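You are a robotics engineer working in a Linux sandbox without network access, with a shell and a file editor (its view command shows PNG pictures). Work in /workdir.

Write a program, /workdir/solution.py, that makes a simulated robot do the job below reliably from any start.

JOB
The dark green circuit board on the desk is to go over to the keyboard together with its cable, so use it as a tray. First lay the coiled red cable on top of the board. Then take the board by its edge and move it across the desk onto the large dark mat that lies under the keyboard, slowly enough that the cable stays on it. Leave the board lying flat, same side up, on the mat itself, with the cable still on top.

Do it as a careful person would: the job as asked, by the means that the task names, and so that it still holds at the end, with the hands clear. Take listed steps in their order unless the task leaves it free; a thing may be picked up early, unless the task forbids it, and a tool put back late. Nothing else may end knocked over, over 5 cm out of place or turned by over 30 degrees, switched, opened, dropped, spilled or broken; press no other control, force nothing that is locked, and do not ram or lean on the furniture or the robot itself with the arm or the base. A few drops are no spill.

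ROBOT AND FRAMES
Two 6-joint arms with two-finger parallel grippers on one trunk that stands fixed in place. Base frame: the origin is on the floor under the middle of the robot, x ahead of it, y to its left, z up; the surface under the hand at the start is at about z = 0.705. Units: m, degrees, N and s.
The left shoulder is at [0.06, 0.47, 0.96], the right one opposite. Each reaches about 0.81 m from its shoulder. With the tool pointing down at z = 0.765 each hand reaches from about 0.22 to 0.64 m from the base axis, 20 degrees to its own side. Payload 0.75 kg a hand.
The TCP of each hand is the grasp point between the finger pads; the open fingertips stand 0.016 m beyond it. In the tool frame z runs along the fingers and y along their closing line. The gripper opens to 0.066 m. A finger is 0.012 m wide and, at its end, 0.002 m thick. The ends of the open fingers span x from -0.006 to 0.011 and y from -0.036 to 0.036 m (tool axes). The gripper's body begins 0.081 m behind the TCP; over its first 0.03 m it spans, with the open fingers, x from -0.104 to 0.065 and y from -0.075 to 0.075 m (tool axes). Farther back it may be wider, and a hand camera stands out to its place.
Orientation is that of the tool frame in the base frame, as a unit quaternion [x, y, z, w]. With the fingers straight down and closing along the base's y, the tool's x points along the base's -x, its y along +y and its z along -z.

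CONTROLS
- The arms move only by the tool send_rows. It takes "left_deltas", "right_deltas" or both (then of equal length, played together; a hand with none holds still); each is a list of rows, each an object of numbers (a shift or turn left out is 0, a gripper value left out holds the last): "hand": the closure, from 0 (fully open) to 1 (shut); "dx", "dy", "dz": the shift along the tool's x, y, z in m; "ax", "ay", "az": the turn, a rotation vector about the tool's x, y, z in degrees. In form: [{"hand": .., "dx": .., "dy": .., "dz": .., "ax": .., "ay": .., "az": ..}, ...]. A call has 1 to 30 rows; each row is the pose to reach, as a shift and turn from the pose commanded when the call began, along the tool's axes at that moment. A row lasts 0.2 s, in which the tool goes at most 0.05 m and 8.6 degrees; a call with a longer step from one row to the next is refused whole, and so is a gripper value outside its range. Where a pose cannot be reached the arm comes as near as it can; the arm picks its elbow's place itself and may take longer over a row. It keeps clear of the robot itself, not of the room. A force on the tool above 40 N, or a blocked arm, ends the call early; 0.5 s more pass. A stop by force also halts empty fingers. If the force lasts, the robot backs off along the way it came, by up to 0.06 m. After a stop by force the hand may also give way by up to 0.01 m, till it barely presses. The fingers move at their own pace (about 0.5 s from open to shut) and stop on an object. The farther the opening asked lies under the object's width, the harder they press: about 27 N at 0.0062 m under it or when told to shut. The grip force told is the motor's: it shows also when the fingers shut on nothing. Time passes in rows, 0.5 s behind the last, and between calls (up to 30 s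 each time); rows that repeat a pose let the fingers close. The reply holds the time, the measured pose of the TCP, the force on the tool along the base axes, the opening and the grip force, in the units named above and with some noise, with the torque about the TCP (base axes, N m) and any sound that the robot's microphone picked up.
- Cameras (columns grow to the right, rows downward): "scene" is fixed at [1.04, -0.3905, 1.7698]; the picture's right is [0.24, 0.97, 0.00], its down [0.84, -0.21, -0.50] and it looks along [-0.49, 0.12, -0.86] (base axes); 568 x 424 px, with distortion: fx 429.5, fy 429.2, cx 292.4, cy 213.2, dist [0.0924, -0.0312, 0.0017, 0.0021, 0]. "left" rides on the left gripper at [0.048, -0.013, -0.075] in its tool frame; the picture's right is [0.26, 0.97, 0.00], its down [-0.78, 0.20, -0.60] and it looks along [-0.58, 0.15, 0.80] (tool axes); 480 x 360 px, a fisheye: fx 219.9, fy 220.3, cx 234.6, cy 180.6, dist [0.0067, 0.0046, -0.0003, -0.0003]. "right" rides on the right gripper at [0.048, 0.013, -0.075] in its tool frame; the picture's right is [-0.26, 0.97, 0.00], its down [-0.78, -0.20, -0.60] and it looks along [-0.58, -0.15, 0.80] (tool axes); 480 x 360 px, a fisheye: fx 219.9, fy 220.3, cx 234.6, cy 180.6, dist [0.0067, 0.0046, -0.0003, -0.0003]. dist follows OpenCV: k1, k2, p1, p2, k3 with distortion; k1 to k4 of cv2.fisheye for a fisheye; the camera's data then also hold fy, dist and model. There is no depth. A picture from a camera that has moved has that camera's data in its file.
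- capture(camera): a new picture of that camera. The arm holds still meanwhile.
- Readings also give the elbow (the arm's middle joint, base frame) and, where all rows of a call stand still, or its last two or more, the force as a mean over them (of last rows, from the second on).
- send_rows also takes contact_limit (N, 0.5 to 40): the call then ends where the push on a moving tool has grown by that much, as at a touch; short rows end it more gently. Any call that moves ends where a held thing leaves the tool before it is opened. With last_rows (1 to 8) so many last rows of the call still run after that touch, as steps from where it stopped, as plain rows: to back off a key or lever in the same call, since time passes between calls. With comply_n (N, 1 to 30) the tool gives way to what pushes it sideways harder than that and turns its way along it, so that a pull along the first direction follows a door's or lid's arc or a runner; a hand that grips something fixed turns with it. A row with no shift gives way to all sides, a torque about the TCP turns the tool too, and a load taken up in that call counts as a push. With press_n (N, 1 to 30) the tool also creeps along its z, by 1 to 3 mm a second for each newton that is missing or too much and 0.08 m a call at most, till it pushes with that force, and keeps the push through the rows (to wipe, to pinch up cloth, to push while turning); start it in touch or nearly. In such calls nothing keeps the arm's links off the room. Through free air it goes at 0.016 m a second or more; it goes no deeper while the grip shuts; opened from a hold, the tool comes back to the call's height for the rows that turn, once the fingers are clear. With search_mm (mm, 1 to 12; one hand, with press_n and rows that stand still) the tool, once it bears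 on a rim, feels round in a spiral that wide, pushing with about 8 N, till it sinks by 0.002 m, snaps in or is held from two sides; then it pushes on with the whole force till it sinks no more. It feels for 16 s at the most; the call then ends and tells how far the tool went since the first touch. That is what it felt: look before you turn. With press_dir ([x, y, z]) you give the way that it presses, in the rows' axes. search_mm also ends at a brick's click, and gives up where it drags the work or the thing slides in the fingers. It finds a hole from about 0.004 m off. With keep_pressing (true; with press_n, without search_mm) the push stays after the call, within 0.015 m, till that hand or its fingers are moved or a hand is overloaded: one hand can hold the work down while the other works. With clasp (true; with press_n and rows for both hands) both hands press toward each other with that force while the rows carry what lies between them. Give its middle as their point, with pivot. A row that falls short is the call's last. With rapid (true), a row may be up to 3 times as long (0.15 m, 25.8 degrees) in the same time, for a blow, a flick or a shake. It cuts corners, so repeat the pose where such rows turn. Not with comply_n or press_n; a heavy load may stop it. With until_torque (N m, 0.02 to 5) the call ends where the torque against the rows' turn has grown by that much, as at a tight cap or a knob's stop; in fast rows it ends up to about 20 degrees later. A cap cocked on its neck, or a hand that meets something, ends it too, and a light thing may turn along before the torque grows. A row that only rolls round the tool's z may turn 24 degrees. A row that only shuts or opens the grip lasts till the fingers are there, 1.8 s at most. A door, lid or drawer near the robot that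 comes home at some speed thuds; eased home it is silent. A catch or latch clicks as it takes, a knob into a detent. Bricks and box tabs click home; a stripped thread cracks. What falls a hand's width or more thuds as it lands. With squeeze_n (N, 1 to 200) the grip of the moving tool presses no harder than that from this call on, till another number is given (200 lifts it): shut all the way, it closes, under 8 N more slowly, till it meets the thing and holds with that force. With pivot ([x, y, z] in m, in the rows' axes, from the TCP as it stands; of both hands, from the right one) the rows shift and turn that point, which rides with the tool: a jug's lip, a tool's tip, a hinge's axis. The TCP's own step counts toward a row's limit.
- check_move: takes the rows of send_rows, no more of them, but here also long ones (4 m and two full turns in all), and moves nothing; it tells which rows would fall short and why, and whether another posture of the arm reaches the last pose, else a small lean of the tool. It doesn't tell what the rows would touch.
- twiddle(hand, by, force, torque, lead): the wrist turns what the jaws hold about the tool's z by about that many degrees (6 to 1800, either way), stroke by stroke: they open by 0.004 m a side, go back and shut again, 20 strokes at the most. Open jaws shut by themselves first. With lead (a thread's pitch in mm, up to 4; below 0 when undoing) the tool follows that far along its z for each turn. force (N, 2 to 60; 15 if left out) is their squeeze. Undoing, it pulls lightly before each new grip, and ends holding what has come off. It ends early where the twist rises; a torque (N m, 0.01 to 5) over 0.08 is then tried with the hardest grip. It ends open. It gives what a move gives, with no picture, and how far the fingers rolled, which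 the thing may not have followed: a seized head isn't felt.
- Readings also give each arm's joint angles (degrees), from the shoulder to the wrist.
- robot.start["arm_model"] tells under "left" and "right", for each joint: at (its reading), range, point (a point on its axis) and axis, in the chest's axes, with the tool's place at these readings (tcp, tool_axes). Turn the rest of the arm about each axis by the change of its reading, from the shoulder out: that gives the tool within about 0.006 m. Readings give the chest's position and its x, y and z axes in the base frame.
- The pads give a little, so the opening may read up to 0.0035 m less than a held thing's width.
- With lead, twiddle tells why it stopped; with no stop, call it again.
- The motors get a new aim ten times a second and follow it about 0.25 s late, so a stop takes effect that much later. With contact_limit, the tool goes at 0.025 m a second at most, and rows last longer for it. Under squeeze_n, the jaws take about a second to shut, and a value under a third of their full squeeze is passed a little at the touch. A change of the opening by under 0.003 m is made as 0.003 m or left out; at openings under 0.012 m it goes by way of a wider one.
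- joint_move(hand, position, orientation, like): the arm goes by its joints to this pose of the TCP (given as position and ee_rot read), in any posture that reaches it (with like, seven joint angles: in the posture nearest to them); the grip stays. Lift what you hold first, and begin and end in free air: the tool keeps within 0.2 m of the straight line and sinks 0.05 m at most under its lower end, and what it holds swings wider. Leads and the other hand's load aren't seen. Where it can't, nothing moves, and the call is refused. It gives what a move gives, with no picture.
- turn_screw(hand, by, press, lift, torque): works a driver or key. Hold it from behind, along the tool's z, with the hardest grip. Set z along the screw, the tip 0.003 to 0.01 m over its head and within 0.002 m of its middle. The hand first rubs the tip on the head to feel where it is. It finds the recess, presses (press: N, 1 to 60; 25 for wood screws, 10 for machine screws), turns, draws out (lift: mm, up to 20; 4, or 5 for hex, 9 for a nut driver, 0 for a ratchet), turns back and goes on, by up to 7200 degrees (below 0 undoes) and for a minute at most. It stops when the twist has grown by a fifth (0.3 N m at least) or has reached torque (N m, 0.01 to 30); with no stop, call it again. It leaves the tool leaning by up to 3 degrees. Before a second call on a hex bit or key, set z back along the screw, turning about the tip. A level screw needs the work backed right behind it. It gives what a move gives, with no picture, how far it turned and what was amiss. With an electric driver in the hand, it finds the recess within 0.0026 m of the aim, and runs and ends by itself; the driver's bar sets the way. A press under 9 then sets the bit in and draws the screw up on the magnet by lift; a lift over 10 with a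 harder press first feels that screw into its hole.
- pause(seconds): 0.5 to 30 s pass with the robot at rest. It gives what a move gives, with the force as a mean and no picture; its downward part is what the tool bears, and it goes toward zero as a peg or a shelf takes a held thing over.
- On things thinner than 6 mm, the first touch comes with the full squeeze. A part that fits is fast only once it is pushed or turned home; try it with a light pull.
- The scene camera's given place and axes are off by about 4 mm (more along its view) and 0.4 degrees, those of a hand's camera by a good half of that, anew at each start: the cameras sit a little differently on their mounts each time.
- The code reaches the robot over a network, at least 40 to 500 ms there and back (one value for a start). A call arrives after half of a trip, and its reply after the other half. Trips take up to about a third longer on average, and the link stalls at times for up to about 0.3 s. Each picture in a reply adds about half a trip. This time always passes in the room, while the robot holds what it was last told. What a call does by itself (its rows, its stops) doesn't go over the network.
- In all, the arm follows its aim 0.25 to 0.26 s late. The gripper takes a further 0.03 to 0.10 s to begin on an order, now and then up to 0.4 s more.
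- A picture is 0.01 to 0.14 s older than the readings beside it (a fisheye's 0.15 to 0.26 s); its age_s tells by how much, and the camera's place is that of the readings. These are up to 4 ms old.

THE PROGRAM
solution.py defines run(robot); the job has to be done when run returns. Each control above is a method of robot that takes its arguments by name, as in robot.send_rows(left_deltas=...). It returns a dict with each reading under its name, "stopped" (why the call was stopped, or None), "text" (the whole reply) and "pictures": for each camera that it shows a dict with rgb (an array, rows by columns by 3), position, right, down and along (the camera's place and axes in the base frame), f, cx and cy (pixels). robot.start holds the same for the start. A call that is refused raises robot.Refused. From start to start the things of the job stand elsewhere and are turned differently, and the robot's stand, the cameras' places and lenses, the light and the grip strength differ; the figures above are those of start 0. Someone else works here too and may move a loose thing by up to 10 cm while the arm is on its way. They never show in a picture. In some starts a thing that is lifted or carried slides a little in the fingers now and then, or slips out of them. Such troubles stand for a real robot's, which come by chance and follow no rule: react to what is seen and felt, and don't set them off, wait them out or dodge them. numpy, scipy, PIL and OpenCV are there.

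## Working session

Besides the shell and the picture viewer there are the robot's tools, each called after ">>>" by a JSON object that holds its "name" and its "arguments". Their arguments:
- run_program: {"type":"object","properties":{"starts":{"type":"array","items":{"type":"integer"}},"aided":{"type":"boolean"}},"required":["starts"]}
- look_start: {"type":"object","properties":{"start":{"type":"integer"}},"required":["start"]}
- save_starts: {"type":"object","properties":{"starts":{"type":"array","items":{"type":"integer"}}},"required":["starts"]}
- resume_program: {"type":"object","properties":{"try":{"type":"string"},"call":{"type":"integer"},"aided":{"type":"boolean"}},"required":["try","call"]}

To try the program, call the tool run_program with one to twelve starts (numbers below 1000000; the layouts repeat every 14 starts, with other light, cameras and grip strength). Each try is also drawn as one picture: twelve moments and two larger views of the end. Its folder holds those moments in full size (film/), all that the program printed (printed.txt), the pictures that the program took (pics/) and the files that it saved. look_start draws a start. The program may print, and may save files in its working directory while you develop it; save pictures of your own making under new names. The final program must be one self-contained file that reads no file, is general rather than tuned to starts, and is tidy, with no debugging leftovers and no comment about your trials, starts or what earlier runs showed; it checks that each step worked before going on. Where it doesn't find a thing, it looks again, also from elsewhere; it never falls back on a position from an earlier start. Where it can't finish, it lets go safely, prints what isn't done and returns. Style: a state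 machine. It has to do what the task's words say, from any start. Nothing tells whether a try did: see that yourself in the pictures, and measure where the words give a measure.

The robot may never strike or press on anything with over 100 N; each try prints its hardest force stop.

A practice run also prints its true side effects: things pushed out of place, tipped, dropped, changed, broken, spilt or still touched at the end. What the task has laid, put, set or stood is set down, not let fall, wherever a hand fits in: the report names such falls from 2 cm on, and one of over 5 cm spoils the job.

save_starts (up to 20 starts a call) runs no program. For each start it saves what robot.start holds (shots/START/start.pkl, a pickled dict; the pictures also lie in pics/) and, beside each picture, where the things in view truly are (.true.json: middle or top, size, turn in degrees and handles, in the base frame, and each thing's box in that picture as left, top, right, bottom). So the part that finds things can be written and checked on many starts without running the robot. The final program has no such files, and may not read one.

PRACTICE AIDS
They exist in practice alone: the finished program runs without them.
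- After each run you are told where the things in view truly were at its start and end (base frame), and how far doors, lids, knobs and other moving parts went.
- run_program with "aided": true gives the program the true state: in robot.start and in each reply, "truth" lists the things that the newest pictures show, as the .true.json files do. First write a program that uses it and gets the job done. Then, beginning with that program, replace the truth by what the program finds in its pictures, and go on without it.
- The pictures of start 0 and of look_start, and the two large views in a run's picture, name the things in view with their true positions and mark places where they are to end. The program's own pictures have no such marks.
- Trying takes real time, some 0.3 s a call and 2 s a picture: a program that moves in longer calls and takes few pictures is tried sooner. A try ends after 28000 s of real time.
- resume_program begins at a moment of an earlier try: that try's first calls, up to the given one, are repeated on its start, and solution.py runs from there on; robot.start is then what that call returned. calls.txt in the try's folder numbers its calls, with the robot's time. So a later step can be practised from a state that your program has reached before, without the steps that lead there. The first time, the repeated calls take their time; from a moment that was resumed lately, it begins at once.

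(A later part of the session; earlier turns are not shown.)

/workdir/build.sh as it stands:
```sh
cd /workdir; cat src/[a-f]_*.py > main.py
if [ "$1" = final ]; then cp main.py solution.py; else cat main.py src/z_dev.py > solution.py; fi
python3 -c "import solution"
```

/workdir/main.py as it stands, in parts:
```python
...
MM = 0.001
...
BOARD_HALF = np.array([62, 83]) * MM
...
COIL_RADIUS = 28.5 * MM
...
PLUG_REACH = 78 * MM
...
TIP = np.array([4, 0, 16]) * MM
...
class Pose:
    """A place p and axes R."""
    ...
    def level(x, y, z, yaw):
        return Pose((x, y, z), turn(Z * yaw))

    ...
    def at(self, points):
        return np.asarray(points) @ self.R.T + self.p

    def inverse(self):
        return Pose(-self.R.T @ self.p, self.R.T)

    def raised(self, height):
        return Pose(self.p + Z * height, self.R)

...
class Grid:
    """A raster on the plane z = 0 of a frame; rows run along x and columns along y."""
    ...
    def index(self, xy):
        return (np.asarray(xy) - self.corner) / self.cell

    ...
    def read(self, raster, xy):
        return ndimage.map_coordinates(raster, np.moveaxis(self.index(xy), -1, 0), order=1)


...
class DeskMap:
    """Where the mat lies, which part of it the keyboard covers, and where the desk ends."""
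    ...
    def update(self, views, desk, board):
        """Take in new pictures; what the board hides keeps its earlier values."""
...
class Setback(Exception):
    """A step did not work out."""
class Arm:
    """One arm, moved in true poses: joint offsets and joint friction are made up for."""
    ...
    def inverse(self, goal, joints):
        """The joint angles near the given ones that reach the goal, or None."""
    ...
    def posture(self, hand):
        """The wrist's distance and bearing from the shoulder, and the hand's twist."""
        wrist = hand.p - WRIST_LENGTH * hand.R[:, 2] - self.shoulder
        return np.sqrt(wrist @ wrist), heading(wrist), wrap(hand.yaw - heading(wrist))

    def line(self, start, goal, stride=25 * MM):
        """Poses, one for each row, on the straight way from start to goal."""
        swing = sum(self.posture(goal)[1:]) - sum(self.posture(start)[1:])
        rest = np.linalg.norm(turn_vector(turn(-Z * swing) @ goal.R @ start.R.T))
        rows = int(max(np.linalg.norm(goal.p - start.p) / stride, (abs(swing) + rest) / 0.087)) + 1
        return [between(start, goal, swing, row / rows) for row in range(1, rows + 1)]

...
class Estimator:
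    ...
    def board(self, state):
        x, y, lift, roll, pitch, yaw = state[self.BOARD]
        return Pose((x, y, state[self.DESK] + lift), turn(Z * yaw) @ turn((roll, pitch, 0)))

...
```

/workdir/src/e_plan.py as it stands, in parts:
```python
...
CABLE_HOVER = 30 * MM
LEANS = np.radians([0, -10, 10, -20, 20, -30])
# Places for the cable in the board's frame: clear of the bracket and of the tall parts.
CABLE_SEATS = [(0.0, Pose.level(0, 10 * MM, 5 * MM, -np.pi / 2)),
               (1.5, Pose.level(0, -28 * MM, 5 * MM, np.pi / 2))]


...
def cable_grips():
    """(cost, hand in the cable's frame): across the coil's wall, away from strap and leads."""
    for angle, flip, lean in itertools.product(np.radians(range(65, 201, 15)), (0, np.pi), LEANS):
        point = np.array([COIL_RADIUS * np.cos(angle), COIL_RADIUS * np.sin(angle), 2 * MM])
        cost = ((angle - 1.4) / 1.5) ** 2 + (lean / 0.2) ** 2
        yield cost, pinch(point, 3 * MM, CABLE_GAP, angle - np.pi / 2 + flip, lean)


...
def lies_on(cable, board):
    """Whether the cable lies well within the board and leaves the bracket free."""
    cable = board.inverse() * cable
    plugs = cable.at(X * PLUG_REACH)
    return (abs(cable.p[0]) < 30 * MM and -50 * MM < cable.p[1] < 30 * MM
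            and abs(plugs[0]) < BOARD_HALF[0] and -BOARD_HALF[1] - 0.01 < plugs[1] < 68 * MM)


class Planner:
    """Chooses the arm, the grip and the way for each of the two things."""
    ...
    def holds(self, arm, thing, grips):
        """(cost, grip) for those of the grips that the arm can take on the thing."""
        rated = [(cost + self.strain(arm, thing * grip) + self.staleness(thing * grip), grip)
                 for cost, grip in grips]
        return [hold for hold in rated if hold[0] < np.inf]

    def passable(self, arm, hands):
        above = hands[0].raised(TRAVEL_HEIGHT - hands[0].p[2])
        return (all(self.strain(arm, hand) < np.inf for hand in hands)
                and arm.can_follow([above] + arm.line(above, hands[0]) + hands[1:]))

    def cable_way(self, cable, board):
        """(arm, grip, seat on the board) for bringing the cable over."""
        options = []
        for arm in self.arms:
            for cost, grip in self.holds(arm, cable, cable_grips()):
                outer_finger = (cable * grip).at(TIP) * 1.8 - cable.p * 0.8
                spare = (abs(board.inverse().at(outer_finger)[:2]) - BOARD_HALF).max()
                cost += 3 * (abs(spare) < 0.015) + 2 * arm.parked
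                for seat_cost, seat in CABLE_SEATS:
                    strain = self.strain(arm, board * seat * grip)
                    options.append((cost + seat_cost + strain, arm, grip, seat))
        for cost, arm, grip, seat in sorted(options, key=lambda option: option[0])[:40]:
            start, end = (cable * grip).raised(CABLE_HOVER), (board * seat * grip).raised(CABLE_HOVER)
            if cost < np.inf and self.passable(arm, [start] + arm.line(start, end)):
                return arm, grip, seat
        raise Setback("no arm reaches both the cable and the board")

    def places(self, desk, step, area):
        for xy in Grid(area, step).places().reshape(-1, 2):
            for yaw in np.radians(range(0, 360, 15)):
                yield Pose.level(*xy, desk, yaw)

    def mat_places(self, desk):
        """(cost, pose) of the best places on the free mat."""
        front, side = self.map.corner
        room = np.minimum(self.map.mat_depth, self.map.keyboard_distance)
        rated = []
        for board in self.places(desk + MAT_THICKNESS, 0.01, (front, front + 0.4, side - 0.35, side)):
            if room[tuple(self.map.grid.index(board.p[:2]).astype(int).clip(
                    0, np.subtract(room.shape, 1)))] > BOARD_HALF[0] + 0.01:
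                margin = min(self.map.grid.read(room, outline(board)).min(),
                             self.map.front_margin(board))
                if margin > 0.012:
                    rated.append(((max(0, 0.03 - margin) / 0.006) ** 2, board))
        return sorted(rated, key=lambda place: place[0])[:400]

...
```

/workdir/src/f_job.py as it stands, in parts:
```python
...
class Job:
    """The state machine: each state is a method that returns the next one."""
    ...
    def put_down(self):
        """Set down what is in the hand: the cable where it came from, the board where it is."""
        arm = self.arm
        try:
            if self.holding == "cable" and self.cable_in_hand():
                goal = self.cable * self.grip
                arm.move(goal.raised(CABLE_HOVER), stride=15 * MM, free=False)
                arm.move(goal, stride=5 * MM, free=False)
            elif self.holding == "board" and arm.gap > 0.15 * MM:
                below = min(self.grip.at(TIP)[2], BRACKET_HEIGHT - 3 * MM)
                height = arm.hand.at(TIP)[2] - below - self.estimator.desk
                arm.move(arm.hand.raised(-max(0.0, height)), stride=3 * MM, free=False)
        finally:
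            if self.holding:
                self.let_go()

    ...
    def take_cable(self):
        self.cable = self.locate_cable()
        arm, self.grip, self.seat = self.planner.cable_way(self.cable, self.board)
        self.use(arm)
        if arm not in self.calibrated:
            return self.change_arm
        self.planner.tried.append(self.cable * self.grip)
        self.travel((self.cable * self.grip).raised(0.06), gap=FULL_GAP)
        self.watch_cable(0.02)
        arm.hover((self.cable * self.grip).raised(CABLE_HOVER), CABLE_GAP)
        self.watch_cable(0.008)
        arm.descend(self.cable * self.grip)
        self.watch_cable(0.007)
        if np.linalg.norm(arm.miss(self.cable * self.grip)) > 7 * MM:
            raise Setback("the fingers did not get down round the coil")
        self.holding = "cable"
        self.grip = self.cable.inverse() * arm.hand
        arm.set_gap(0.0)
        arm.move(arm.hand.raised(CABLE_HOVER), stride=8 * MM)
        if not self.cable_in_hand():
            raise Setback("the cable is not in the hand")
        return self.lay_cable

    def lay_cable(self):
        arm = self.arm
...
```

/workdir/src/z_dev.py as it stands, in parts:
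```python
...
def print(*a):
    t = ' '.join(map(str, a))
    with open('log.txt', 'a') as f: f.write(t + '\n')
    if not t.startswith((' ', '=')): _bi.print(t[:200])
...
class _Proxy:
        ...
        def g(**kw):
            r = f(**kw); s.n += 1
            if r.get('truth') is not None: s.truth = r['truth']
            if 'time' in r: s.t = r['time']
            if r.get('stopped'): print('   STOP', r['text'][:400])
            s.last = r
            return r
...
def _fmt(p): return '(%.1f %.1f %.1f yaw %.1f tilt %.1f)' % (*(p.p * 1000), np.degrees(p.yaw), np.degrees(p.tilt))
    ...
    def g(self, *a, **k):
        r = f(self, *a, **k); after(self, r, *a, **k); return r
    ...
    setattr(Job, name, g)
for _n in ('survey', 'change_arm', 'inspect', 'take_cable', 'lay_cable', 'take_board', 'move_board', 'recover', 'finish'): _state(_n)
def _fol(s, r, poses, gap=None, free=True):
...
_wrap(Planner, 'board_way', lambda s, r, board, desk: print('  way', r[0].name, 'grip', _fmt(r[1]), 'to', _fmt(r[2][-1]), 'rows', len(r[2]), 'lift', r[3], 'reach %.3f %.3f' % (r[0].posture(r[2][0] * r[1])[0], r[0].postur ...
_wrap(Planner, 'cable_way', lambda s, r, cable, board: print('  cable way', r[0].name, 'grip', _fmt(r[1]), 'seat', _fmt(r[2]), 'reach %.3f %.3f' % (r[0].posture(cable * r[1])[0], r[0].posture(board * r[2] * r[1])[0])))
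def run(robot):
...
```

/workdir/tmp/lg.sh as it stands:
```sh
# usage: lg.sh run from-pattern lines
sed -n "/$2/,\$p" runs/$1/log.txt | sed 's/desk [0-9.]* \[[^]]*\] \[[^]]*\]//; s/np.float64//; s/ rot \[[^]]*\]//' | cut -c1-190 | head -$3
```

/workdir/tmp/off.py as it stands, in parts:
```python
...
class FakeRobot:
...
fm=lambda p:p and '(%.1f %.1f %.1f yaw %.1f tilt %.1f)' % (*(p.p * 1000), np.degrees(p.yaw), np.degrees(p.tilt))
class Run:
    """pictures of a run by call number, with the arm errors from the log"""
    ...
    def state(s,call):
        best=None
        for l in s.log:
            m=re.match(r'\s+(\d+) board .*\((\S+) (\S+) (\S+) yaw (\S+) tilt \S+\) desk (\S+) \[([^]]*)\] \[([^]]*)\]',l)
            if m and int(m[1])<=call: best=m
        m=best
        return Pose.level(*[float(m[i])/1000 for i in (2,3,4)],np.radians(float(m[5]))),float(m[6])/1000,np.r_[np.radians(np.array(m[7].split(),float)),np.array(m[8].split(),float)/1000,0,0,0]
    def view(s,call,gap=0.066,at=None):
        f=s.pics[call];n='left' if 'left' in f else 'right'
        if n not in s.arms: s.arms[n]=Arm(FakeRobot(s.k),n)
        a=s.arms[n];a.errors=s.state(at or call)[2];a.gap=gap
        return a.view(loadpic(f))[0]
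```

>>> {"name": "run_program", "arguments": {"starts": [12,13,19,17], "aided": true}}

```text
start 12: the program ran to its end; ended at 239 s after 130 calls; force stops 0; side effects: none; picture: runs/013_start12/film.png
truly, at the start (base frame, m): coiled cable middle [0.402, 0.047, 0.712], turned 117.0 degrees; sound card middle [0.385, 0.252, 0.714], turned -81.0 degrees; desk pad middle [0.417, -0.46, 0.696], turned -90.0 degrees; control key middle [0.486, -0.319, 0.726], slid to -0.0 (shut 0.0, open 0.004); function key middle [0.469, -0.339, 0.726], slid to -0.0 (shut 0.0, open 0.004); alt key middle [0.454, -0.358, 0.726], slid to -0.0 (shut 0.0, open 0.004); shift key middle [0.496, -0.337, 0.727], slid to -0.0 (shut 0.0, open 0.004); letter z key middle [0.476, -0.361, 0.727], slid to -0.0 (shut 0.0, open 0.004); caps lock key middle [0.514, -0.346, 0.728], slid to -0.0 (shut 0.0, open 0.004); letter x key middle [0.464, -0.375, 0.727], slid to -0.0 (shut 0.0, open 0.004); letter a key middle [0.497, -0.366, 0.728], slid to -0.0 (shut 0.0, open 0.004); letter c key middle [0.452, -0.39, 0.727], slid to -0.0 (shut 0.0, open 0.004); letter s key middle [0.485, -0.38, 0.728], slid to -0.0 (shut 0.0, open 0.004); tab key middle [0.53, -0.356, 0.729], slid to -0.0 (shut 0.0, open 0.004); letter v key middle [0.44, -0.404, 0.727], slid to -0.0 (shut 0.0, open 0.004); letter d key middle [0.472, -0.395, 0.728], slid to -0.0 (shut 0.0, open 0.004)
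truly, at the end (base frame, m): coiled cable middle [0.643, -0.198, 0.719], turned 85.0 degrees; sound card middle [0.637, -0.204, 0.716], turned 179.0 degrees; desk pad middle [0.417, -0.46, 0.696], turned -90.0 degrees; space key middle [0.404, -0.417, 0.726], slid to -0.0 (shut 0.0, open 0.004); letter n key middle [0.415, -0.433, 0.727], slid to -0.0 (shut 0.0, open 0.004); letter b key middle [0.427, -0.419, 0.727], slid to -0.0 (shut 0.0, open 0.004); letter m key middle [0.403, -0.448, 0.727], slid to -0.0 (shut 0.0, open 0.004); letter v key middle [0.44, -0.404, 0.727], slid to -0.0 (shut 0.0, open 0.004); comma key middle [0.391, -0.462, 0.727], slid to -0.0 (shut 0.0, open 0.004); second alt key middle [0.353, -0.477, 0.726], slid to -0.0 (shut 0.0, open 0.004); letter c key middle [0.452, -0.39, 0.727], slid to -0.0 (shut 0.0, open 0.004); dot key middle [0.378, -0.477, 0.727], slid to -0.0 (shut 0.0, open 0.004); alt key middle [0.454, -0.358, 0.726], slid to -0.0 (shut 0.0, open 0.004); letter h key middle [0.436, -0.438, 0.728], slid to -0.0 (shut 0.0, open 0.004); letter j key middle [0.423, -0.453, 0.728], slid to -0.0 (shut 0.0, open 0.004); letter g key middle [0.448, -0.424, 0.728], slid to -0.0 (shut 0.0, open 0.004)
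truly, parts that move: control key slides from 0 (shut) to 4 (open) mm: -0 at the start, -0 to -0 on the way, -0 at the end; function key slides from 0 (shut) to 4 (open) mm: -0 at the start, -0 to -0 on the way, -0 at the end; alt key slides from 0 (shut) to 4 (open) mm: -0 at the start, -0 to -0 on the way, -0 at the end; shift key slides from 0 (shut) to 4 (open) mm: -0 at the start, -0 to -0 on the way, -0 at the end; letter z key slides from 0 (shut) to 4 (open) mm: -0 at the start, -0 to -0 on the way, -0 at the end; caps lock key slides from 0 (shut) to 4 (open) mm: -0 at the start, -0 to -0 on the way, -0 at the end; letter x key slides from 0 (shut) to 4 (open) mm: -0 at the start, -0 to -0 on the way, -0 at the end; letter a key slides from 0 (shut) to 4 (open) mm: -0 at the start, -0 to -0 on the way, -0 at the end
take_cable: the cable is no longer where it was
move_board: the left arm was stopped: stopped in row 7 (left hand): the held thing left the tool; the commanded pose is now the measured one
Done: the board lies on the mat with the cable on top.
end board (640.8 -198.0 707.5 yaw 179.9 tilt 0.2) margins 25 31

start 13: the program ran to its end; ended at 280 s after 133 calls; force stops 0; side effects: none; picture: runs/013_start13/film.png
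truly, at the start (base frame, m): coiled cable middle [0.448, 0.088, 0.712], turned 6.0 degrees; sound card middle [0.423, 0.299, 0.714], turned -66.0 degrees; desk pad middle [0.417, -0.41, 0.696], turned -90.0 degrees; control key middle [0.486, -0.269, 0.726], slid to -0.0 (shut 0.0, open 0.004); function key middle [0.469, -0.289, 0.726], slid to -0.0 (shut 0.0, open 0.004); shift key middle [0.496, -0.287, 0.727], slid to -0.0 (shut 0.0, open 0.004); alt key middle [0.454, -0.308, 0.726], slid to -0.0 (shut 0.0, open 0.004); letter z key middle [0.476, -0.311, 0.727], slid to -0.0 (shut 0.0, open 0.004); caps lock key middle [0.514, -0.296, 0.728], slid to -0.0 (shut 0.0, open 0.004); letter x key middle [0.464, -0.325, 0.727], slid to -0.0 (shut 0.0, open 0.004); letter a key middle [0.497, -0.316, 0.728], slid to -0.0 (shut 0.0, open 0.004); tab key middle [0.53, -0.306, 0.729], slid to -0.0 (shut 0.0, open 0.004); letter s key middle [0.485, -0.33, 0.728], slid to -0.0 (shut 0.0, open 0.004); letter c key middle [0.452, -0.34, 0.727], slid to -0.0 (shut 0.0, open 0.004); letter q key middle [0.515, -0.324, 0.729], slid to -0.0 (shut 0.0, open 0.004); letter d key middle [0.472, -0.345, 0.728], slid to -0.0 (shut 0.0, open 0.004)
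truly, at the end (base frame, m): coiled cable middle [0.601, -0.175, 0.717], turned -24.0 degrees; sound card middle [0.587, -0.167, 0.716], turned 60.0 degrees; desk pad middle [0.417, -0.41, 0.696], turned -90.0 degrees; space key middle [0.404, -0.367, 0.726], slid to -0.0 (shut 0.0, open 0.004); second alt key middle [0.353, -0.427, 0.726], slid to -0.0 (shut 0.0, open 0.004); comma key middle [0.391, -0.412, 0.727], slid to -0.0 (shut 0.0, open 0.004); letter m key middle [0.403, -0.398, 0.727], slid to -0.0 (shut 0.0, open 0.004); dot key middle [0.378, -0.427, 0.727], slid to -0.0 (shut 0.0, open 0.004); letter n key middle [0.415, -0.383, 0.727], slid to -0.0 (shut 0.0, open 0.004); slash key middle [0.366, -0.441, 0.727], slid to -0.0 (shut 0.0, open 0.004); menu key middle [0.338, -0.446, 0.726], slid to -0.0 (shut 0.0, open 0.004); letter b key middle [0.427, -0.369, 0.727], slid to -0.0 (shut 0.0, open 0.004); letter k key middle [0.411, -0.417, 0.728], slid to -0.0 (shut 0.0, open 0.004); letter l key middle [0.399, -0.432, 0.728], slid to -0.0 (shut 0.0, open 0.004); letter j key middle [0.423, -0.403, 0.728], slid to -0.0 (shut 0.0, open 0.004); semicolon key middle [0.387, -0.446, 0.728], slid to -0.0 (shut 0.0, open 0.004)
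truly, parts that move: control key slides from 0 (shut) to 4 (open) mm: -0 at the start, -0 to -0 on the way, -0 at the end; function key slides from 0 (shut) to 4 (open) mm: -0 at the start, -0 to -0 on the way, -0 at the end; shift key slides from 0 (shut) to 4 (open) mm: -0 at the start, -0 to -0 on the way, -0 at the end; alt key slides from 0 (shut) to 4 (open) mm: -0 at the start, -0 to -0 on the way, -0 at the end; letter z key slides from 0 (shut) to 4 (open) mm: -0 at the start, -0 to -0 on the way, -0 at the end; caps lock key slides from 0 (shut) to 4 (open) mm: -0 at the start, -0 to -0 on the way, -0 at the end; letter x key slides from 0 (shut) to 4 (open) mm: -0 at the start, -0 to -0 on the way, -0 at the end; letter a key slides from 0 (shut) to 4 (open) mm: -0 at the start, -0 to -0 on the way, -0 at the end
take_cable: the cable is no longer where it was
lay_cable: the left arm was stopped: stopped in row 21 (left hand): the held thing left the tool; the commanded pose is now the measured one
Done: the board lies on the mat with the cable on top.
end board (589.6 -162.7 706.9 yaw 60.4 tilt 0.2) margins 28 26

start 19: the program ran to its end; ended at 118 s after 57 calls; force stops 0; side effects: none; picture: runs/013_start19/film.png
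truly, at the start (base frame, m): coiled cable middle [0.436, 0.022, 0.712], turned 92.0 degrees; sound card middle [0.595, 0.172, 0.714], turned -80.0 degrees; desk pad middle [0.417, -0.46, 0.696], turned -90.0 degrees; control key middle [0.486, -0.319, 0.726], slid to -0.0 (shut 0.0, open 0.004); function key middle [0.47, -0.339, 0.726], slid to -0.0 (shut 0.0, open 0.004); shift key middle [0.496, -0.337, 0.727], slid to -0.0 (shut 0.0, open 0.004); alt key middle [0.454, -0.357, 0.726], slid to -0.0 (shut 0.0, open 0.004); letter z key middle [0.476, -0.361, 0.727], slid to -0.0 (shut 0.0, open 0.004); caps lock key middle [0.514, -0.346, 0.728], slid to -0.0 (shut 0.0, open 0.004); letter x key middle [0.464, -0.375, 0.727], slid to -0.0 (shut 0.0, open 0.004); letter a key middle [0.497, -0.366, 0.728], slid to -0.0 (shut 0.0, open 0.004); letter s key middle [0.485, -0.38, 0.728], slid to -0.0 (shut 0.0, open 0.004); letter c key middle [0.452, -0.39, 0.727], slid to -0.0 (shut 0.0, open 0.004); tab key middle [0.53, -0.356, 0.729], slid to -0.0 (shut 0.0, open 0.004); letter q key middle [0.515, -0.374, 0.729], slid to -0.0 (shut 0.0, open 0.004); letter d key middle [0.473, -0.395, 0.728], slid to -0.0 (shut 0.0, open 0.004)
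truly, at the end (base frame, m): coiled cable middle [0.511, -0.021, 0.712], turned 82.0 degrees; sound card middle [0.595, 0.172, 0.714], turned -80.0 degrees; desk pad middle [0.417, -0.46, 0.696], turned -90.0 degrees; space key middle [0.404, -0.417, 0.726], slid to -0.0 (shut 0.0, open 0.004); letter n key middle [0.415, -0.433, 0.727], slid to -0.0 (shut 0.0, open 0.004); letter b key middle [0.427, -0.419, 0.727], slid to -0.0 (shut 0.0, open 0.004); letter m key middle [0.403, -0.448, 0.727], slid to -0.0 (shut 0.0, open 0.004); letter v key middle [0.44, -0.404, 0.727], slid to -0.0 (shut 0.0, open 0.004); comma key middle [0.391, -0.462, 0.727], slid to -0.0 (shut 0.0, open 0.004); letter c key middle [0.452, -0.39, 0.727], slid to -0.0 (shut 0.0, open 0.004); second alt key middle [0.353, -0.477, 0.726], slid to -0.0 (shut 0.0, open 0.004); alt key middle [0.454, -0.357, 0.726], slid to -0.0 (shut 0.0, open 0.004); letter h key middle [0.436, -0.438, 0.728], slid to -0.0 (shut 0.0, open 0.004); dot key middle [0.378, -0.477, 0.727], slid to -0.0 (shut 0.0, open 0.004); letter j key middle [0.424, -0.453, 0.728], slid to -0.0 (shut 0.0, open 0.004); letter g key middle [0.448, -0.424, 0.728], slid to -0.0 (shut 0.0, open 0.004)
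truly, parts that move: control key slides from 0 (shut) to 4 (open) mm: -0 at the start, -0 to -0 on the way, -0 at the end; function key slides from 0 (shut) to 4 (open) mm: -0 at the start, -0 to -0 on the way, -0 at the end; shift key slides from 0 (shut) to 4 (open) mm: -0 at the start, -0 to -0 on the way, -0 at the end; alt key slides from 0 (shut) to 4 (open) mm: -0 at the start, -0 to -0 on the way, -0 at the end; letter z key slides from 0 (shut) to 4 (open) mm: -0 at the start, -0 to -0 on the way, -0 at the end; caps lock key slides from 0 (shut) to 4 (open) mm: -0 at the start, -0 to -0 on the way, -0 at the end; letter x key slides from 0 (shut) to 4 (open) mm: -0 at the start, -0 to -0 on the way, -0 at the end; letter a key slides from 0 (shut) to 4 (open) mm: -0 at the start, -0 to -0 on the way, -0 at the end
take_cable: the cable is no longer where it was
take_cable: no arm reaches both the cable and the board
take_cable: no arm reaches both the cable and the board
take_cable: no arm reaches both the cable and the board
take_cable: no arm reaches both the cable and the board
take_cable: no arm reaches both the cable and the board
take_cable: no arm reaches both the cable and the board
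take_cable: no arm reaches both the cable and the board
take_cable: no arm reaches both the cable and the board
Not done: the cable was not seen lying on the board.
Not done: the board was not seen lying flat on the mat.
end board (597.7 182.0 704.4 yaw -79.6 tilt 0.0) margins -339 373

start 17: the program ran to its end; ended at 119 s after 64 calls; force stops 0; side effects: none; picture: runs/013_start17/film.png
truly, at the start (base frame, m): coiled cable middle [0.381, 0.166, 0.712], turned 11.0 degrees; sound card middle [0.478, 0.342, 0.714], turned 77.0 degrees; desk pad middle [0.367, -0.31, 0.696], turned -90.0 degrees; control key middle [0.436, -0.169, 0.726], slid to -0.0 (shut 0.0, open 0.004); function key middle [0.42, -0.189, 0.726], slid to -0.0 (shut 0.0, open 0.004); shift key middle [0.446, -0.187, 0.727], slid to -0.0 (shut 0.0, open 0.004); alt key middle [0.404, -0.207, 0.726], slid to -0.0 (shut 0.0, open 0.004); letter z key middle [0.426, -0.211, 0.727], slid to -0.0 (shut 0.0, open 0.004); caps lock key middle [0.464, -0.196, 0.728], slid to -0.0 (shut 0.0, open 0.004); letter x key middle [0.414, -0.225, 0.727], slid to -0.0 (shut 0.0, open 0.004); letter a key middle [0.447, -0.216, 0.728], slid to -0.0 (shut 0.0, open 0.004); tab key middle [0.48, -0.206, 0.729], slid to -0.0 (shut 0.0, open 0.004); letter s key middle [0.435, -0.23, 0.728], slid to -0.0 (shut 0.0, open 0.004); letter c key middle [0.402, -0.24, 0.727], slid to -0.0 (shut 0.0, open 0.004); letter q key middle [0.465, -0.224, 0.729], slid to -0.0 (shut 0.0, open 0.004); letter d key middle [0.423, -0.245, 0.728], slid to -0.0 (shut 0.0, open 0.004)
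truly, at the end (base frame, m): coiled cable middle [0.469, -0.029, 0.718], turned 9.0 degrees; sound card middle [0.457, -0.028, 0.716], turned 88.0 degrees; desk pad middle [0.367, -0.31, 0.696], turned -90.0 degrees; open bracket key middle [0.342, -0.369, 0.729], slid to -0.0 (shut 0.0, open 0.004); letter p key middle [0.354, -0.355, 0.729], slid to -0.0 (shut 0.0, open 0.004); minus key middle [0.363, -0.374, 0.73], slid to -0.0 (shut 0.0, open 0.004); close bracket key middle [0.33, -0.384, 0.729], slid to -0.0 (shut 0.0, open 0.004); quote key middle [0.325, -0.361, 0.728], slid to -0.0 (shut 0.0, open 0.004); equals key middle [0.351, -0.389, 0.73], slid to -0.0 (shut 0.0, open 0.004); semicolon key middle [0.337, -0.346, 0.728], slid to -0.0 (shut 0.0, open 0.004); zero key middle [0.375, -0.36, 0.73], slid to -0.0 (shut 0.0, open 0.004); letter o key middle [0.367, -0.34, 0.729], slid to -0.0 (shut 0.0, open 0.004); letter l key middle [0.349, -0.332, 0.728], slid to -0.0 (shut 0.0, open 0.004); slash key middle [0.316, -0.341, 0.727], slid to -0.0 (shut 0.0, open 0.004); function nine key middle [0.379, -0.388, 0.731], slid to -0.0 (shut 0.0, open 0.004); function ten key middle [0.367, -0.403, 0.731], slid to -0.0 (shut 0.0, open 0.004)
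truly, parts that move: control key slides from 0 (shut) to 4 (open) mm: -0 at the start, -0 to -0 on the way, -0 at the end; function key slides from 0 (shut) to 4 (open) mm: -0 at the start, -0 to -0 on the way, -0 at the end; shift key slides from 0 (shut) to 4 (open) mm: -0 at the start, -0 to -0 on the way, -0 at the end; alt key slides from 0 (shut) to 4 (open) mm: -0 at the start, -0 to -0 on the way, -0 at the end; letter z key slides from 0 (shut) to 4 (open) mm: -0 at the start, -0 to -0 on the way, -0 at the end; caps lock key slides from 0 (shut) to 4 (open) mm: -0 at the start, -0 to -0 on the way, -0 at the end; letter x key slides from 0 (shut) to 4 (open) mm: -0 at the start, -0 to -0 on the way, -0 at the end; letter a key slides from 0 (shut) to 4 (open) mm: -0 at the start, -0 to -0 on the way, -0 at the end
Done: the board lies on the mat with the cable on top.
end board (455.1 -17.0 710.1 yaw 89.2 tilt 0.1) margins 24 32
```

```bash
cd /workdir && python3 - <<'E'
p='src/e_plan.py'
s=open(p).read()
def rep(a,b):
    global s
    assert s.count(a)==1,a
    s=s.replace(a,b)
rep('''CABLE_SEATS = [(0.0, Pose.level(0, 10 * MM, 5 * MM, -np.pi / 2)),
               (1.5, Pose.level(0, -28 * MM, 5 * MM, np.pi / 2))]
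''','''CABLE_SEATS = [(cost + 3 * abs(skew) / 20, Pose.level(0, y * MM, 5 * MM, np.radians(yaw + skew)))
               for cost, y, yaw in ((0.0, 10, -90), (1.5, -28, 90)) for skew in (0, -20, 20)]
''')
rep('''    for angle, flip, lean in itertools.product(np.radians(range(65, 201, 15)), (0, np.pi), LEANS):
''','''    angles, leans = np.radians(range(65, 201, 15)), np.r_[LEANS, np.radians(-40)]
    for angle, flip, lean in itertools.product(angles, (0, np.pi), leans):
''')
i=s.index('    def cable_way');j=s.index('    def mat_places')
s=s[:i]+'''    def places(self, desk, step, area, turn_step=15):
        for xy in Grid(area, step).places().reshape(-1, 2):
            for yaw in np.radians(range(0, 360, turn_step)):
                yield Pose.level(*xy, desk, yaw)

    def cable_stops(self, board, desk):
        """(cost, pose) of free places on the desk where the left arm takes the cable with ease."""
        front, rated = self.map.corner[0], []
        for cable in self.places(desk + MM, 0.04, (front + 0.05, front + 0.17, -0.04, 0.32), 30):
            ends = cable.at([(0, 0, 0), X * (PLUG_REACH - COIL_RADIUS)])
            from_board = (abs(board.inverse().at(ends)[:, :2]) - BOARD_HALF).max(axis=1).min()
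            from_keyboard = self.map.grid.read(self.map.keyboard_distance, ends[:, :2]).min()
            distance = np.linalg.norm((cable.p - self.arms[0].shoulder)[:2])
            if min(from_board, from_keyboard, ends[:, 0].min() - front + 0.02) > 0.065:
                rated.append(((max(0, distance - 0.45) / 0.04) ** 2, cable))
        return rated

    def cable_hop(self, cable, board, places):
        options = []
        for arm in self.arms:
            for cost, grip in self.holds(arm, cable, cable_grips()):
                outer_finger = (cable * grip).at(TIP) * 1.8 - cable.p * 0.8
                spare = (abs(board.inverse().at(outer_finger)[:2]) - BOARD_HALF).max()
                cost += 3 * (abs(spare) < 0.015) + 2 * arm.parked
                for place_cost, place in places:
                    strain = self.strain(arm, place * grip)
                    options.append((cost + place_cost + strain, arm, grip, place))
        for cost, arm, grip, place in sorted(options, key=lambda option: option[0])[:60]:
            start, end = ((pose * grip).raised(CABLE_HOVER) for pose in (cable, place))
            if cost < np.inf and self.passable(arm, [start] + arm.line(start, end)):
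                return arm, grip, board.inverse() * place
        return None

    def cable_way(self, cable, board, desk):
        """(arm, grip, place in the board's frame): a seat on it, or else a stop on the way."""
        way = (self.cable_hop(cable, board, [(cost, board * seat) for cost, seat in CABLE_SEATS])
               or self.cable_hop(cable, board, self.cable_stops(board, desk)))
        if way is None:
            raise Setback("no arm reaches the cable")
        return way

'''+s[j:]
open(p,'w').write(s)
p='src/f_job.py'
s=open(p).read()
rep('''        arm, self.grip, self.seat = self.planner.cable_way(self.cable, self.board)
''','''        way = self.planner.cable_way(self.cable, self.board, self.estimator.desk)
        arm, self.grip, self.seat = way
''')
rep('''        return self.lay_cable

''','''        return self.lay_cable if lies_on(self.seat, Pose()) else self.shift_cable

    def shift_cable(self):
        """Set the cable down at a stop from which it can be brought to the board."""
        self.cable = self.board * self.seat
        self.put_down()
        return self.inspect

''')
rep('''        """Set down what is in the hand: the cable where it came from, the board where it is."""''',
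'''        """Set down what is in the hand: the cable at its place, the board where it is."""''')
open(p,'w').write(s)
p='src/z_dev.py'
s=open(p).read()
s=s.replace("lambda s, r, cable, board: print('  cable way'","lambda s, r, cable, board, desk: print('  cable way'").replace("'take_cable', 'lay_cable',","'take_cable', 'shift_cable', 'lay_cable',")
open(p,'w').write(s)
E
sh build.sh; cat > tmp/p1.py <<'E'
# offline: which cable/board placements have a way?
exec(open('/workdir/tmp/off.py').read())
import time,copy
r=Run('013_start19')
rb=FakeRobot(5);arms=[Arm(rb,'left'),Arm(rb,'right')]
m=DeskMap();b=r.state(14)[0]
cs=sorted(r.pics)[4:7];print(cs)
print(m.update([r.view(c) for c in cs],.705,b),m.corner)
pickle.dump(m.__dict__|{'grid':None},open('tmp/map5.pkl','wb'))
pl=Planner(arms,m)
rng=np.random.default_rng(0)
for k in range(16):
    a=rng.uniform(-2,1);c=Pose.level(.436+.1*np.cos(a),.0+.1*np.sin(a),.705,rng.uniform(0,6.28))
    t=time.time();n=[];cc=c
    for hop in range(3):
        try: arm,g,seat=pl.cable_way(cc,b,.705)
        except Setback as e: n.append(str(e));break
        n.append('%s tilt %.0f reach %.3f %.3f %s'%(arm.name,np.degrees(g.tilt),arm.posture(cc*g)[0],arm.posture(b*seat*g)[0],'ON %.0f'%np.degrees(seat.yaw) if lies_on(seat,Pose()) else fm(b*seat)))
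        if lies_on(seat,Pose()): break
        cc=b*seat
    print(fm(c),n,'%.1fs'%(time.time()-t))
E
python3 tmp/p1.py
```

```text
[12, 14, 16]
True [ 0.31 -0.08]
(535.6 -8.9 705.0 yaw 97.1 tilt 0.0) ['left tilt 30 reach 0.577 0.573 ON -90'] 0.1s
(405.8 -95.3 705.0 yaw 5.9 tilt 0.0) ['left tilt 30 reach 0.570 0.485 ON 90'] 0.1s
(526.5 42.6 705.0 yaw -31.6 tilt 0.0) ['left tilt 20 reach 0.560 0.522 ON 90'] 0.0s
(534.4 -17.9 705.0 yaw -97.5 tilt 0.0) ['left tilt 30 reach 0.577 0.564 ON 70'] 0.1s
(529.3 -36.1 705.0 yaw -23.5 tilt 0.0) ['left tilt 40 reach 0.559 0.467 ON 90'] 0.1s
(526.2 43.3 705.0 yaw 1.0 tilt 0.0) ['left tilt 20 reach 0.559 0.516 ON 90'] 0.1s
(520.1 54.1 705.0 yaw 12.1 tilt 0.0) ['left tilt 20 reach 0.548 0.522 ON 90'] 0.1s
(534.2 18.8 705.0 yaw 63.2 tilt 0.0) ['left tilt 30 reach 0.552 0.545 ON 90'] 0.0s
(519.1 55.6 705.0 yaw -165.2 tilt 0.0) ['left tilt 30 reach 0.555 0.530 ON -90'] 0.0s
(481.3 -89.2 705.0 yaw 152.1 tilt 0.0) ['left tilt 40 reach 0.573 0.504 ON -90'] 0.1s
(402.3 -94.1 705.0 yaw 44.7 tilt 0.0) ['left tilt 30 reach 0.556 0.545 ON 90'] 0.1s
(536.0 1.2 705.0 yaw -127.1 tilt 0.0) ['left tilt 30 reach 0.567 0.554 ON -90'] 0.1s
(534.8 -15.3 705.0 yaw 138.1 tilt 0.0) ['left tilt 30 reach 0.576 0.530 ON -90'] 0.1s
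(490.7 83.7 705.0 yaw -7.1 tilt 0.0) ['left tilt 10 reach 0.538 0.547 ON 90'] 0.1s
(535.8 5.7 705.0 yaw -126.0 tilt 0.0) ['left tilt 30 reach 0.564 0.554 ON -90'] 0.1s
(535.8 6.5 705.0 yaw 139.9 tilt 0.0) ['left tilt 30 reach 0.561 0.530 ON -90'] 0.1s
```

```bash
cd /workdir && cp src/z_dev.py tmp/z_dev_base.py && cat >> src/z_dev.py <<'E'
_cg = cable_grips
_cw = Planner.cable_way
def _forced(self, cable, board, desk):
    global cable_grips
    self.k = getattr(self, 'k', 0)
    if len(self.tried) == 0:
        cable_grips = lambda: [(c, g) for c, g in _cg() if g.tilt > 0.6]
        arms = self.arms
        way = self.cable_hop(cable, board, self.cable_stops(board, desk))
        print('  forced', way[0].name, _fmt(way[1]), _fmt(board * way[2]))
        return way
    return _cw(self, cable, board, desk)
Planner.cable_way = _forced
Job.take_board = lambda self: self.finish
E
sh build.sh
```

```text
(no output)
```

>>> {"name": "run_program", "arguments": {"starts": [19,6], "aided": true}}

```text
start 19: the program ran to its end; ended at 147 s after 70 calls; force stops 0; side effects: none; picture: runs/014_start19/film.png
truly, at the start (base frame, m): coiled cable middle [0.436, 0.022, 0.712], turned 92.0 degrees; sound card middle [0.595, 0.172, 0.714], turned -80.0 degrees; desk pad middle [0.417, -0.46, 0.696], turned -90.0 degrees; control key middle [0.486, -0.319, 0.726], slid to -0.0 (shut 0.0, open 0.004); function key middle [0.47, -0.339, 0.726], slid to -0.0 (shut 0.0, open 0.004); shift key middle [0.496, -0.337, 0.727], slid to -0.0 (shut 0.0, open 0.004); alt key middle [0.454, -0.357, 0.726], slid to -0.0 (shut 0.0, open 0.004); letter z key middle [0.476, -0.361, 0.727], slid to -0.0 (shut 0.0, open 0.004); caps lock key middle [0.514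, -0.346, 0.728], slid to -0.0 (shut 0.0, open 0.004); letter x key middle [0.464, -0.375, 0.727], slid to -0.0 (shut 0.0, open 0.004); letter a key middle [0.497, -0.366, 0.728], slid to -0.0 (shut 0.0, open 0.004); letter s key middle [0.485, -0.38, 0.728], slid to -0.0 (shut 0.0, open 0.004); letter c key middle [0.452, -0.39, 0.727], slid to -0.0 (shut 0.0, open 0.004); tab key middle [0.53, -0.356, 0.729], slid to -0.0 (shut 0.0, open 0.004); letter q key middle [0.515, -0.374, 0.729], slid to -0.0 (shut 0.0, open 0.004); letter d key middle [0.473, -0.395, 0.728], slid to -0.0 (shut 0.0, open 0.004)
truly, at the end (base frame, m): coiled cable middle [0.583, 0.17, 0.717], turned 7.0 degrees; sound card middle [0.595, 0.172, 0.714], turned -80.0 degrees; desk pad middle [0.417, -0.46, 0.696], turned -90.0 degrees; space key middle [0.404, -0.417, 0.726], slid to -0.0 (shut 0.0, open 0.004); letter n key middle [0.415, -0.433, 0.727], slid to -0.0 (shut 0.0, open 0.004); letter b key middle [0.427, -0.419, 0.727], slid to -0.0 (shut 0.0, open 0.004); letter m key middle [0.403, -0.448, 0.727], slid to -0.0 (shut 0.0, open 0.004); letter v key middle [0.44, -0.404, 0.727], slid to -0.0 (shut 0.0, open 0.004); comma key middle [0.391, -0.462, 0.727], slid to -0.0 (shut 0.0, open 0.004); letter c key middle [0.452, -0.39, 0.727], slid to -0.0 (shut 0.0, open 0.004); second alt key middle [0.353, -0.477, 0.726], slid to -0.0 (shut 0.0, open 0.004); alt key middle [0.454, -0.357, 0.726], slid to -0.0 (shut 0.0, open 0.004); letter h key middle [0.436, -0.438, 0.728], slid to -0.0 (shut 0.0, open 0.004); dot key middle [0.378, -0.477, 0.727], slid to -0.0 (shut 0.0, open 0.004); letter j key middle [0.424, -0.453, 0.728], slid to -0.0 (shut 0.0, open 0.004); letter g key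 middle [0.448, -0.424, 0.728], slid to -0.0 (shut 0.0, open 0.004)
truly, parts that move: control key slides from 0 (shut) to 4 (open) mm: -0 at the start, -0 to -0 on the way, -0 at the end; function key slides from 0 (shut) to 4 (open) mm: -0 at the start, -0 to -0 on the way, -0 at the end; shift key slides from 0 (shut) to 4 (open) mm: -0 at the start, -0 to -0 on the way, -0 at the end; alt key slides from 0 (shut) to 4 (open) mm: -0 at the start, -0 to -0 on the way, -0 at the end; letter z key slides from 0 (shut) to 4 (open) mm: -0 at the start, -0 to -0 on the way, -0 at the end; caps lock key slides from 0 (shut) to 4 (open) mm: -0 at the start, -0 to -0 on the way, -0 at the end; letter x key slides from 0 (shut) to 4 (open) mm: -0 at the start, -0 to -0 on the way, -0 at the end; letter a key slides from 0 (shut) to 4 (open) mm: -0 at the start, -0 to -0 on the way, -0 at the end
shift_cable: the left arm can't reach that far
lay_cable: the left arm can't reach that far
Not done: the board was not seen lying flat on the mat.
end board (598.0 182.1 704.6 yaw -79.6 tilt 0.0) margins -340 373

start 6: the program ran to its end; ended at 100 s after 44 calls; force stops 0; side effects: none; picture: runs/014_start6/film.png
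truly, at the start (base frame, m): coiled cable middle [0.434, 0.062, 0.712], turned -54.0 degrees; sound card middle [0.61, 0.217, 0.714], turned 5.0 degrees; desk pad middle [0.417, -0.41, 0.696], turned -90.0 degrees; control key middle [0.486, -0.269, 0.726], slid to -0.0 (shut 0.0, open 0.004); function key middle [0.469, -0.289, 0.726], slid to -0.0 (shut 0.0, open 0.004); alt key middle [0.454, -0.308, 0.726], slid to -0.0 (shut 0.0, open 0.004); shift key middle [0.496, -0.287, 0.727], slid to -0.0 (shut 0.0, open 0.004); letter z key middle [0.476, -0.311, 0.727], slid to -0.0 (shut 0.0, open 0.004); letter x key middle [0.464, -0.325, 0.727], slid to -0.0 (shut 0.0, open 0.004); caps lock key middle [0.514, -0.296, 0.728], slid to -0.0 (shut 0.0, open 0.004); letter c key middle [0.452, -0.34, 0.727], slid to -0.0 (shut 0.0, open 0.004); letter a key middle [0.497, -0.316, 0.728], slid to -0.0 (shut 0.0, open 0.004); letter s key middle [0.485, -0.33, 0.728], slid to -0.0 (shut 0.0, open 0.004); letter v key middle [0.44, -0.354, 0.727], slid to -0.0 (shut 0.0, open 0.004); letter d key middle [0.472, -0.345, 0.728], slid to -0.0 (shut 0.0, open 0.004); space key middle [0.404, -0.367, 0.726], slid to -0.0 (shut 0.0, open 0.004)
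truly, at the end (base frame, m): coiled cable middle [0.605, 0.206, 0.717], turned -86.0 degrees; sound card middle [0.61, 0.217, 0.714], turned 5.0 degrees; desk pad middle [0.417, -0.41, 0.696], turned -90.0 degrees; space key middle [0.404, -0.367, 0.726], slid to -0.0 (shut 0.0, open 0.004); second alt key middle [0.353, -0.427, 0.726], slid to -0.0 (shut 0.0, open 0.004); comma key middle [0.391, -0.412, 0.727], slid to -0.0 (shut 0.0, open 0.004); letter m key middle [0.403, -0.398, 0.727], slid to -0.0 (shut 0.0, open 0.004); dot key middle [0.378, -0.427, 0.727], slid to -0.0 (shut 0.0, open 0.004); letter n key middle [0.415, -0.383, 0.727], slid to -0.0 (shut 0.0, open 0.004); slash key middle [0.366, -0.441, 0.727], slid to -0.0 (shut 0.0, open 0.004); menu key middle [0.338, -0.446, 0.726], slid to -0.0 (shut 0.0, open 0.004); letter b key middle [0.427, -0.369, 0.727], slid to -0.0 (shut 0.0, open 0.004); letter k key middle [0.411, -0.417, 0.728], slid to -0.0 (shut 0.0, open 0.004); letter l key middle [0.399, -0.432, 0.728], slid to -0.0 (shut 0.0, open 0.004); letter j key middle [0.423, -0.403, 0.728], slid to -0.0 (shut 0.0, open 0.004); semicolon key middle [0.387, -0.446, 0.728], slid to -0.0 (shut 0.0, open 0.004)
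truly, parts that move: control key slides from 0 (shut) to 4 (open) mm: -0 at the start, -0 to -0 on the way, -0 at the end; function key slides from 0 (shut) to 4 (open) mm: -0 at the start, -0 to -0 on the way, -0 at the end; alt key slides from 0 (shut) to 4 (open) mm: -0 at the start, -0 to -0 on the way, -0 at the end; shift key slides from 0 (shut) to 4 (open) mm: -0 at the start, -0 to -0 on the way, -0 at the end; letter z key slides from 0 (shut) to 4 (open) mm: -0 at the start, -0 to -0 on the way, -0 at the end; letter x key slides from 0 (shut) to 4 (open) mm: -0 at the start, -0 to -0 on the way, -0 at the end; caps lock key slides from 0 (shut) to 4 (open) mm: -0 at the start, -0 to -0 on the way, -0 at the end; letter c key slides from 0 (shut) to 4 (open) mm: -0 at the start, -0 to -0 on the way, -0 at the end
take_cable: the cable is no longer where it was
Not done: the board was not seen lying flat on the mat.
end board (611.0 215.6 705.6 yaw 5.2 tilt 0.0) margins -346 355
```

```bash
cd /workdir && sh tmp/lg.sh 014_start19 '== take_cable' 62 | cut -c1-150
```

```text
== take_cable call 16 t 36
   18 cable (443.1 9.9 704.6 yaw 94.7 tilt 0.0) rel (141.2 -183.4 -0.0 yaw 174.3 tilt 0.0)
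  forced left (2.8 28.9 20.7 yaw -175.0 tilt 40.0) (398.0 200.0 705.6 yaw 120.0 tilt 0.0)
   19 l to (414.2 10.4 785.2 yaw -80.3 tilt 40.0) miss [ 2.8 -2.6  4.5] F [-7  7  6] gap 66.0
   20 cable (444.3 8.0 704.6 yaw 83.8 tilt 0.0) rel (143.3 -182.6 -0.0 yaw 163.4 tilt 0.0)
   21 l to (415.3 8.4 755.2 yaw -80.3 tilt 40.0) miss [ 2.2 -0.4  1.8] F [-9 10  7] gap 28.1
   22 cable (444.7 8.1 704.6 yaw 96.1 tilt 0.0) rel (143.4 -182.2 -0.0 yaw 175.8 tilt 0.0)
   23 l to (415.7 8.5 725.2 yaw -80.3 tilt 40.0) miss [ 0.5 -0.2  0.6] F [-8 10  9] gap 28.1
   24 cable (445.1 5.3 704.6 yaw 97.6 tilt 0.0) rel (146.2 -182.3 -0.0 yaw 177.2 tilt 0.0)
   25 gap 0.0 -> 11.6 force 28.9 hand (417.0 8.0 726.2 yaw -80.5 tilt 40.1)
   26 l to (417.0 8.0 756.2 yaw -80.5 tilt 40.1) miss [-0.4 -0.1 -2.1] F [ 11 -13 -12] gap 11.6
== shift_cable call 26 t 55
   27 l to (370.6 190.4 756.9 yaw -55.0 tilt 40.0) miss [ 2. -1.  5.] F [  6  -5 -13] gap 11.6
   28 gap 28.0 -> 27.7 force 0.0 hand (374.1 190.2 762.9 yaw -54.8 tilt 40.7)
   29 l to (374.1 190.2 792.9 yaw -54.8 tilt 40.7) miss [ 1.1 -0.5  4.7] F [  8  -4 -12] gap 27.7
shift_cable: the left arm can't reach that far
== recover call 29 t 62
== inspect call 29 t 62
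   32 board [38, 0.3] True True (598.0 182.0 704.7 yaw -79.7 tilt 0.0)   T:c 388,218,712 y116 t0 s 595,172,714 y-80 t0
   32 cable None None
== take_cable call 32 t 69
   34 cable (398.9 207.9 704.7 yaw 118.1 tilt 0.0) rel (-61.1 -191.3 -0.0 yaw -162.2 tilt 0.0)
  cable way left grip (16.8 23.6 20.7 yaw 155.0 tilt 40.0) seat (-0.0 10.0 5.0 yaw -90.0 tilt 0.0) reach 0.340 0.503
   36 l to (370.2 211.7 785.4 yaw -86.9 tilt 40.0) miss [ 2.  -1.   3.1] F [-7  4  7] gap 65.7
   37 cable (399.5 205.0 704.7 yaw 111.4 tilt 0.0) rel (-58.2 -191.2 -0.0 yaw -168.9 tilt 0.0)
   38 l to (370.8 208.7 755.4 yaw -86.9 tilt 40.0) miss [-0.4 -1.1  0.3] F [-8  5  8] gap 27.7
   39 cable (400.1 204.0 704.7 yaw 117.3 tilt 0.0) rel (-57.0 -190.8 -0.0 yaw -163.0 tilt 0.0)
   40 l to (371.4 207.7 725.4 yaw -86.9 tilt 40.0) miss [ 0.  -0.9  0.5] F [-8  4  9] gap 27.7
   41 cable (402.7 198.4 704.7 yaw 120.8 tilt 0.0) rel (-51.1 -189.2 -0.0 yaw -159.5 tilt 0.0)
   42 gap 0.0 -> 12.2 force 28.7 hand (372.8 206.1 725.6 yaw -86.9 tilt 40.2)
   43 l to (372.8 206.1 755.6 yaw -86.9 tilt 40.2) miss [-1.2  0.1  0.1] F [  9  -4 -14] gap 12.2
== lay_cable call 43 t 90
lay_cable: the left arm can't reach that far
== recover call 43 t 90
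   44 l to (371.4 206.9 755.9 yaw -86.9 tilt 40.1) miss [-1.6 -0.1 -0.4] F [  8  -4 -12] gap 12.2
   45 l to (371.4 206.9 725.9 yaw -86.9 tilt 40.1) miss [-0.2 -0.7 -0.1] F [-7  2 10] gap 12.2
   46 gap 28.0 -> 28.4 force 0.1 hand (372.5 206.3 725.8 yaw -87.1 tilt 40.1)
   47 l to (372.5 206.3 755.8 yaw -87.1 tilt 40.1) miss [0.5 0.9 0.3] F [ 10  -4 -13] gap 28.4
== inspect call 47 t 97
   50 board [38, 0.3] True True (598.0 182.0 704.8 yaw -79.6 tilt 0.0)   T:c 399,216,712 y109 t0 s 595,172,714 y-80 t0
   50 cable None None
== take_cable call 50 t 106
   52 cable (407.6 205.6 704.8 yaw 110.9 tilt 0.0) rel (-57.6 -183.0 -0.0 yaw -169.5 tilt 0.0)
  cable way left grip (7.2 28.1 20.7 yaw -25.0 tilt 40.0) seat (0.0 -28.0 5.0 yaw 90.0 tilt 0.0) reach 0.509 0.459
   54 l to (378.8 202.4 785.4 yaw 85.9 tilt 40.0) miss [ 1.  -0.5  1.5] F [-8 11  6] gap 66.0
   55 cable (408.1 207.8 704.8 yaw 112.8 tilt 0.0) rel (-59.6 -182.2 -0.0 yaw -167.6 tilt 0.0)
   56 l to (379.3 204.5 755.4 yaw 85.9 tilt 40.0) miss [1.6 0.2 1.2] F [-9  9  7] gap 28.1
   57 cable (408.3 208.3 704.8 yaw 116.6 tilt 0.0) rel (-60.1 -181.8 -0.0 yaw -163.8 tilt 0.0)
   58 l to (379.5 205.1 725.4 yaw 85.9 tilt 40.0) miss [-0.3 -0.2 -0.2] F [-11  14  10] gap 28.1
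   59 cable (408.8 210.1 704.8 yaw 125.7 tilt 0.0) rel (-61.7 -181.0 -0.0 yaw -154.7 tilt 0.0)
   60 gap 0.0 -> 12.5 force 28.7 hand (379.7 203.6 725.1 yaw 85.9 tilt 39.7)
   61 l to (379.7 203.6 755.1 yaw 85.9 tilt 39.7) miss [ 0.1  0.4 -3.9] F [  9 -12 -11] gap 12.5
== lay_cable call 61 t 126
   62 l to (570.7 207.0 755.2 yaw -14.8 tilt 39.9) miss [-1.9 -1.4 -1.3] F [-7  2  7] gap 12.5
   63 watch True [20, 2.0] (599.1 181.7 704.8 yaw -79.1 tilt 0.0)
   64 l to (571.6 206.5 730.2 yaw -14.3 tilt 39.9) miss [-0.2  0.4  0.1] F [-9  5 12] gap 12.5
   65 gap 28.0 -> 28.4 force 0.1 hand (571.5 206.8 730.4 yaw -14.2 tilt 39.5)
   66 l to (571.5 206.8 760.4 yaw -14.2 tilt 39.5) miss [-0.7 -1.1 -1.4] F [ 11  -7 -14] gap 28.4
== inspect call 66 t 138
   69 board [30, 0.4] True True (598.0 182.1 704.6 yaw -79.6 tilt 0.0)   T:c 583,170,717 y7 t0 s 595,172,714 y-80 t0
   69 cable (566.8 177.0 708.6 yaw 7.9 tilt 0.0) rel (-0.6 -31.6 4.0 yaw 87.5 tilt 0.0)
== finish call 69 t 143
```

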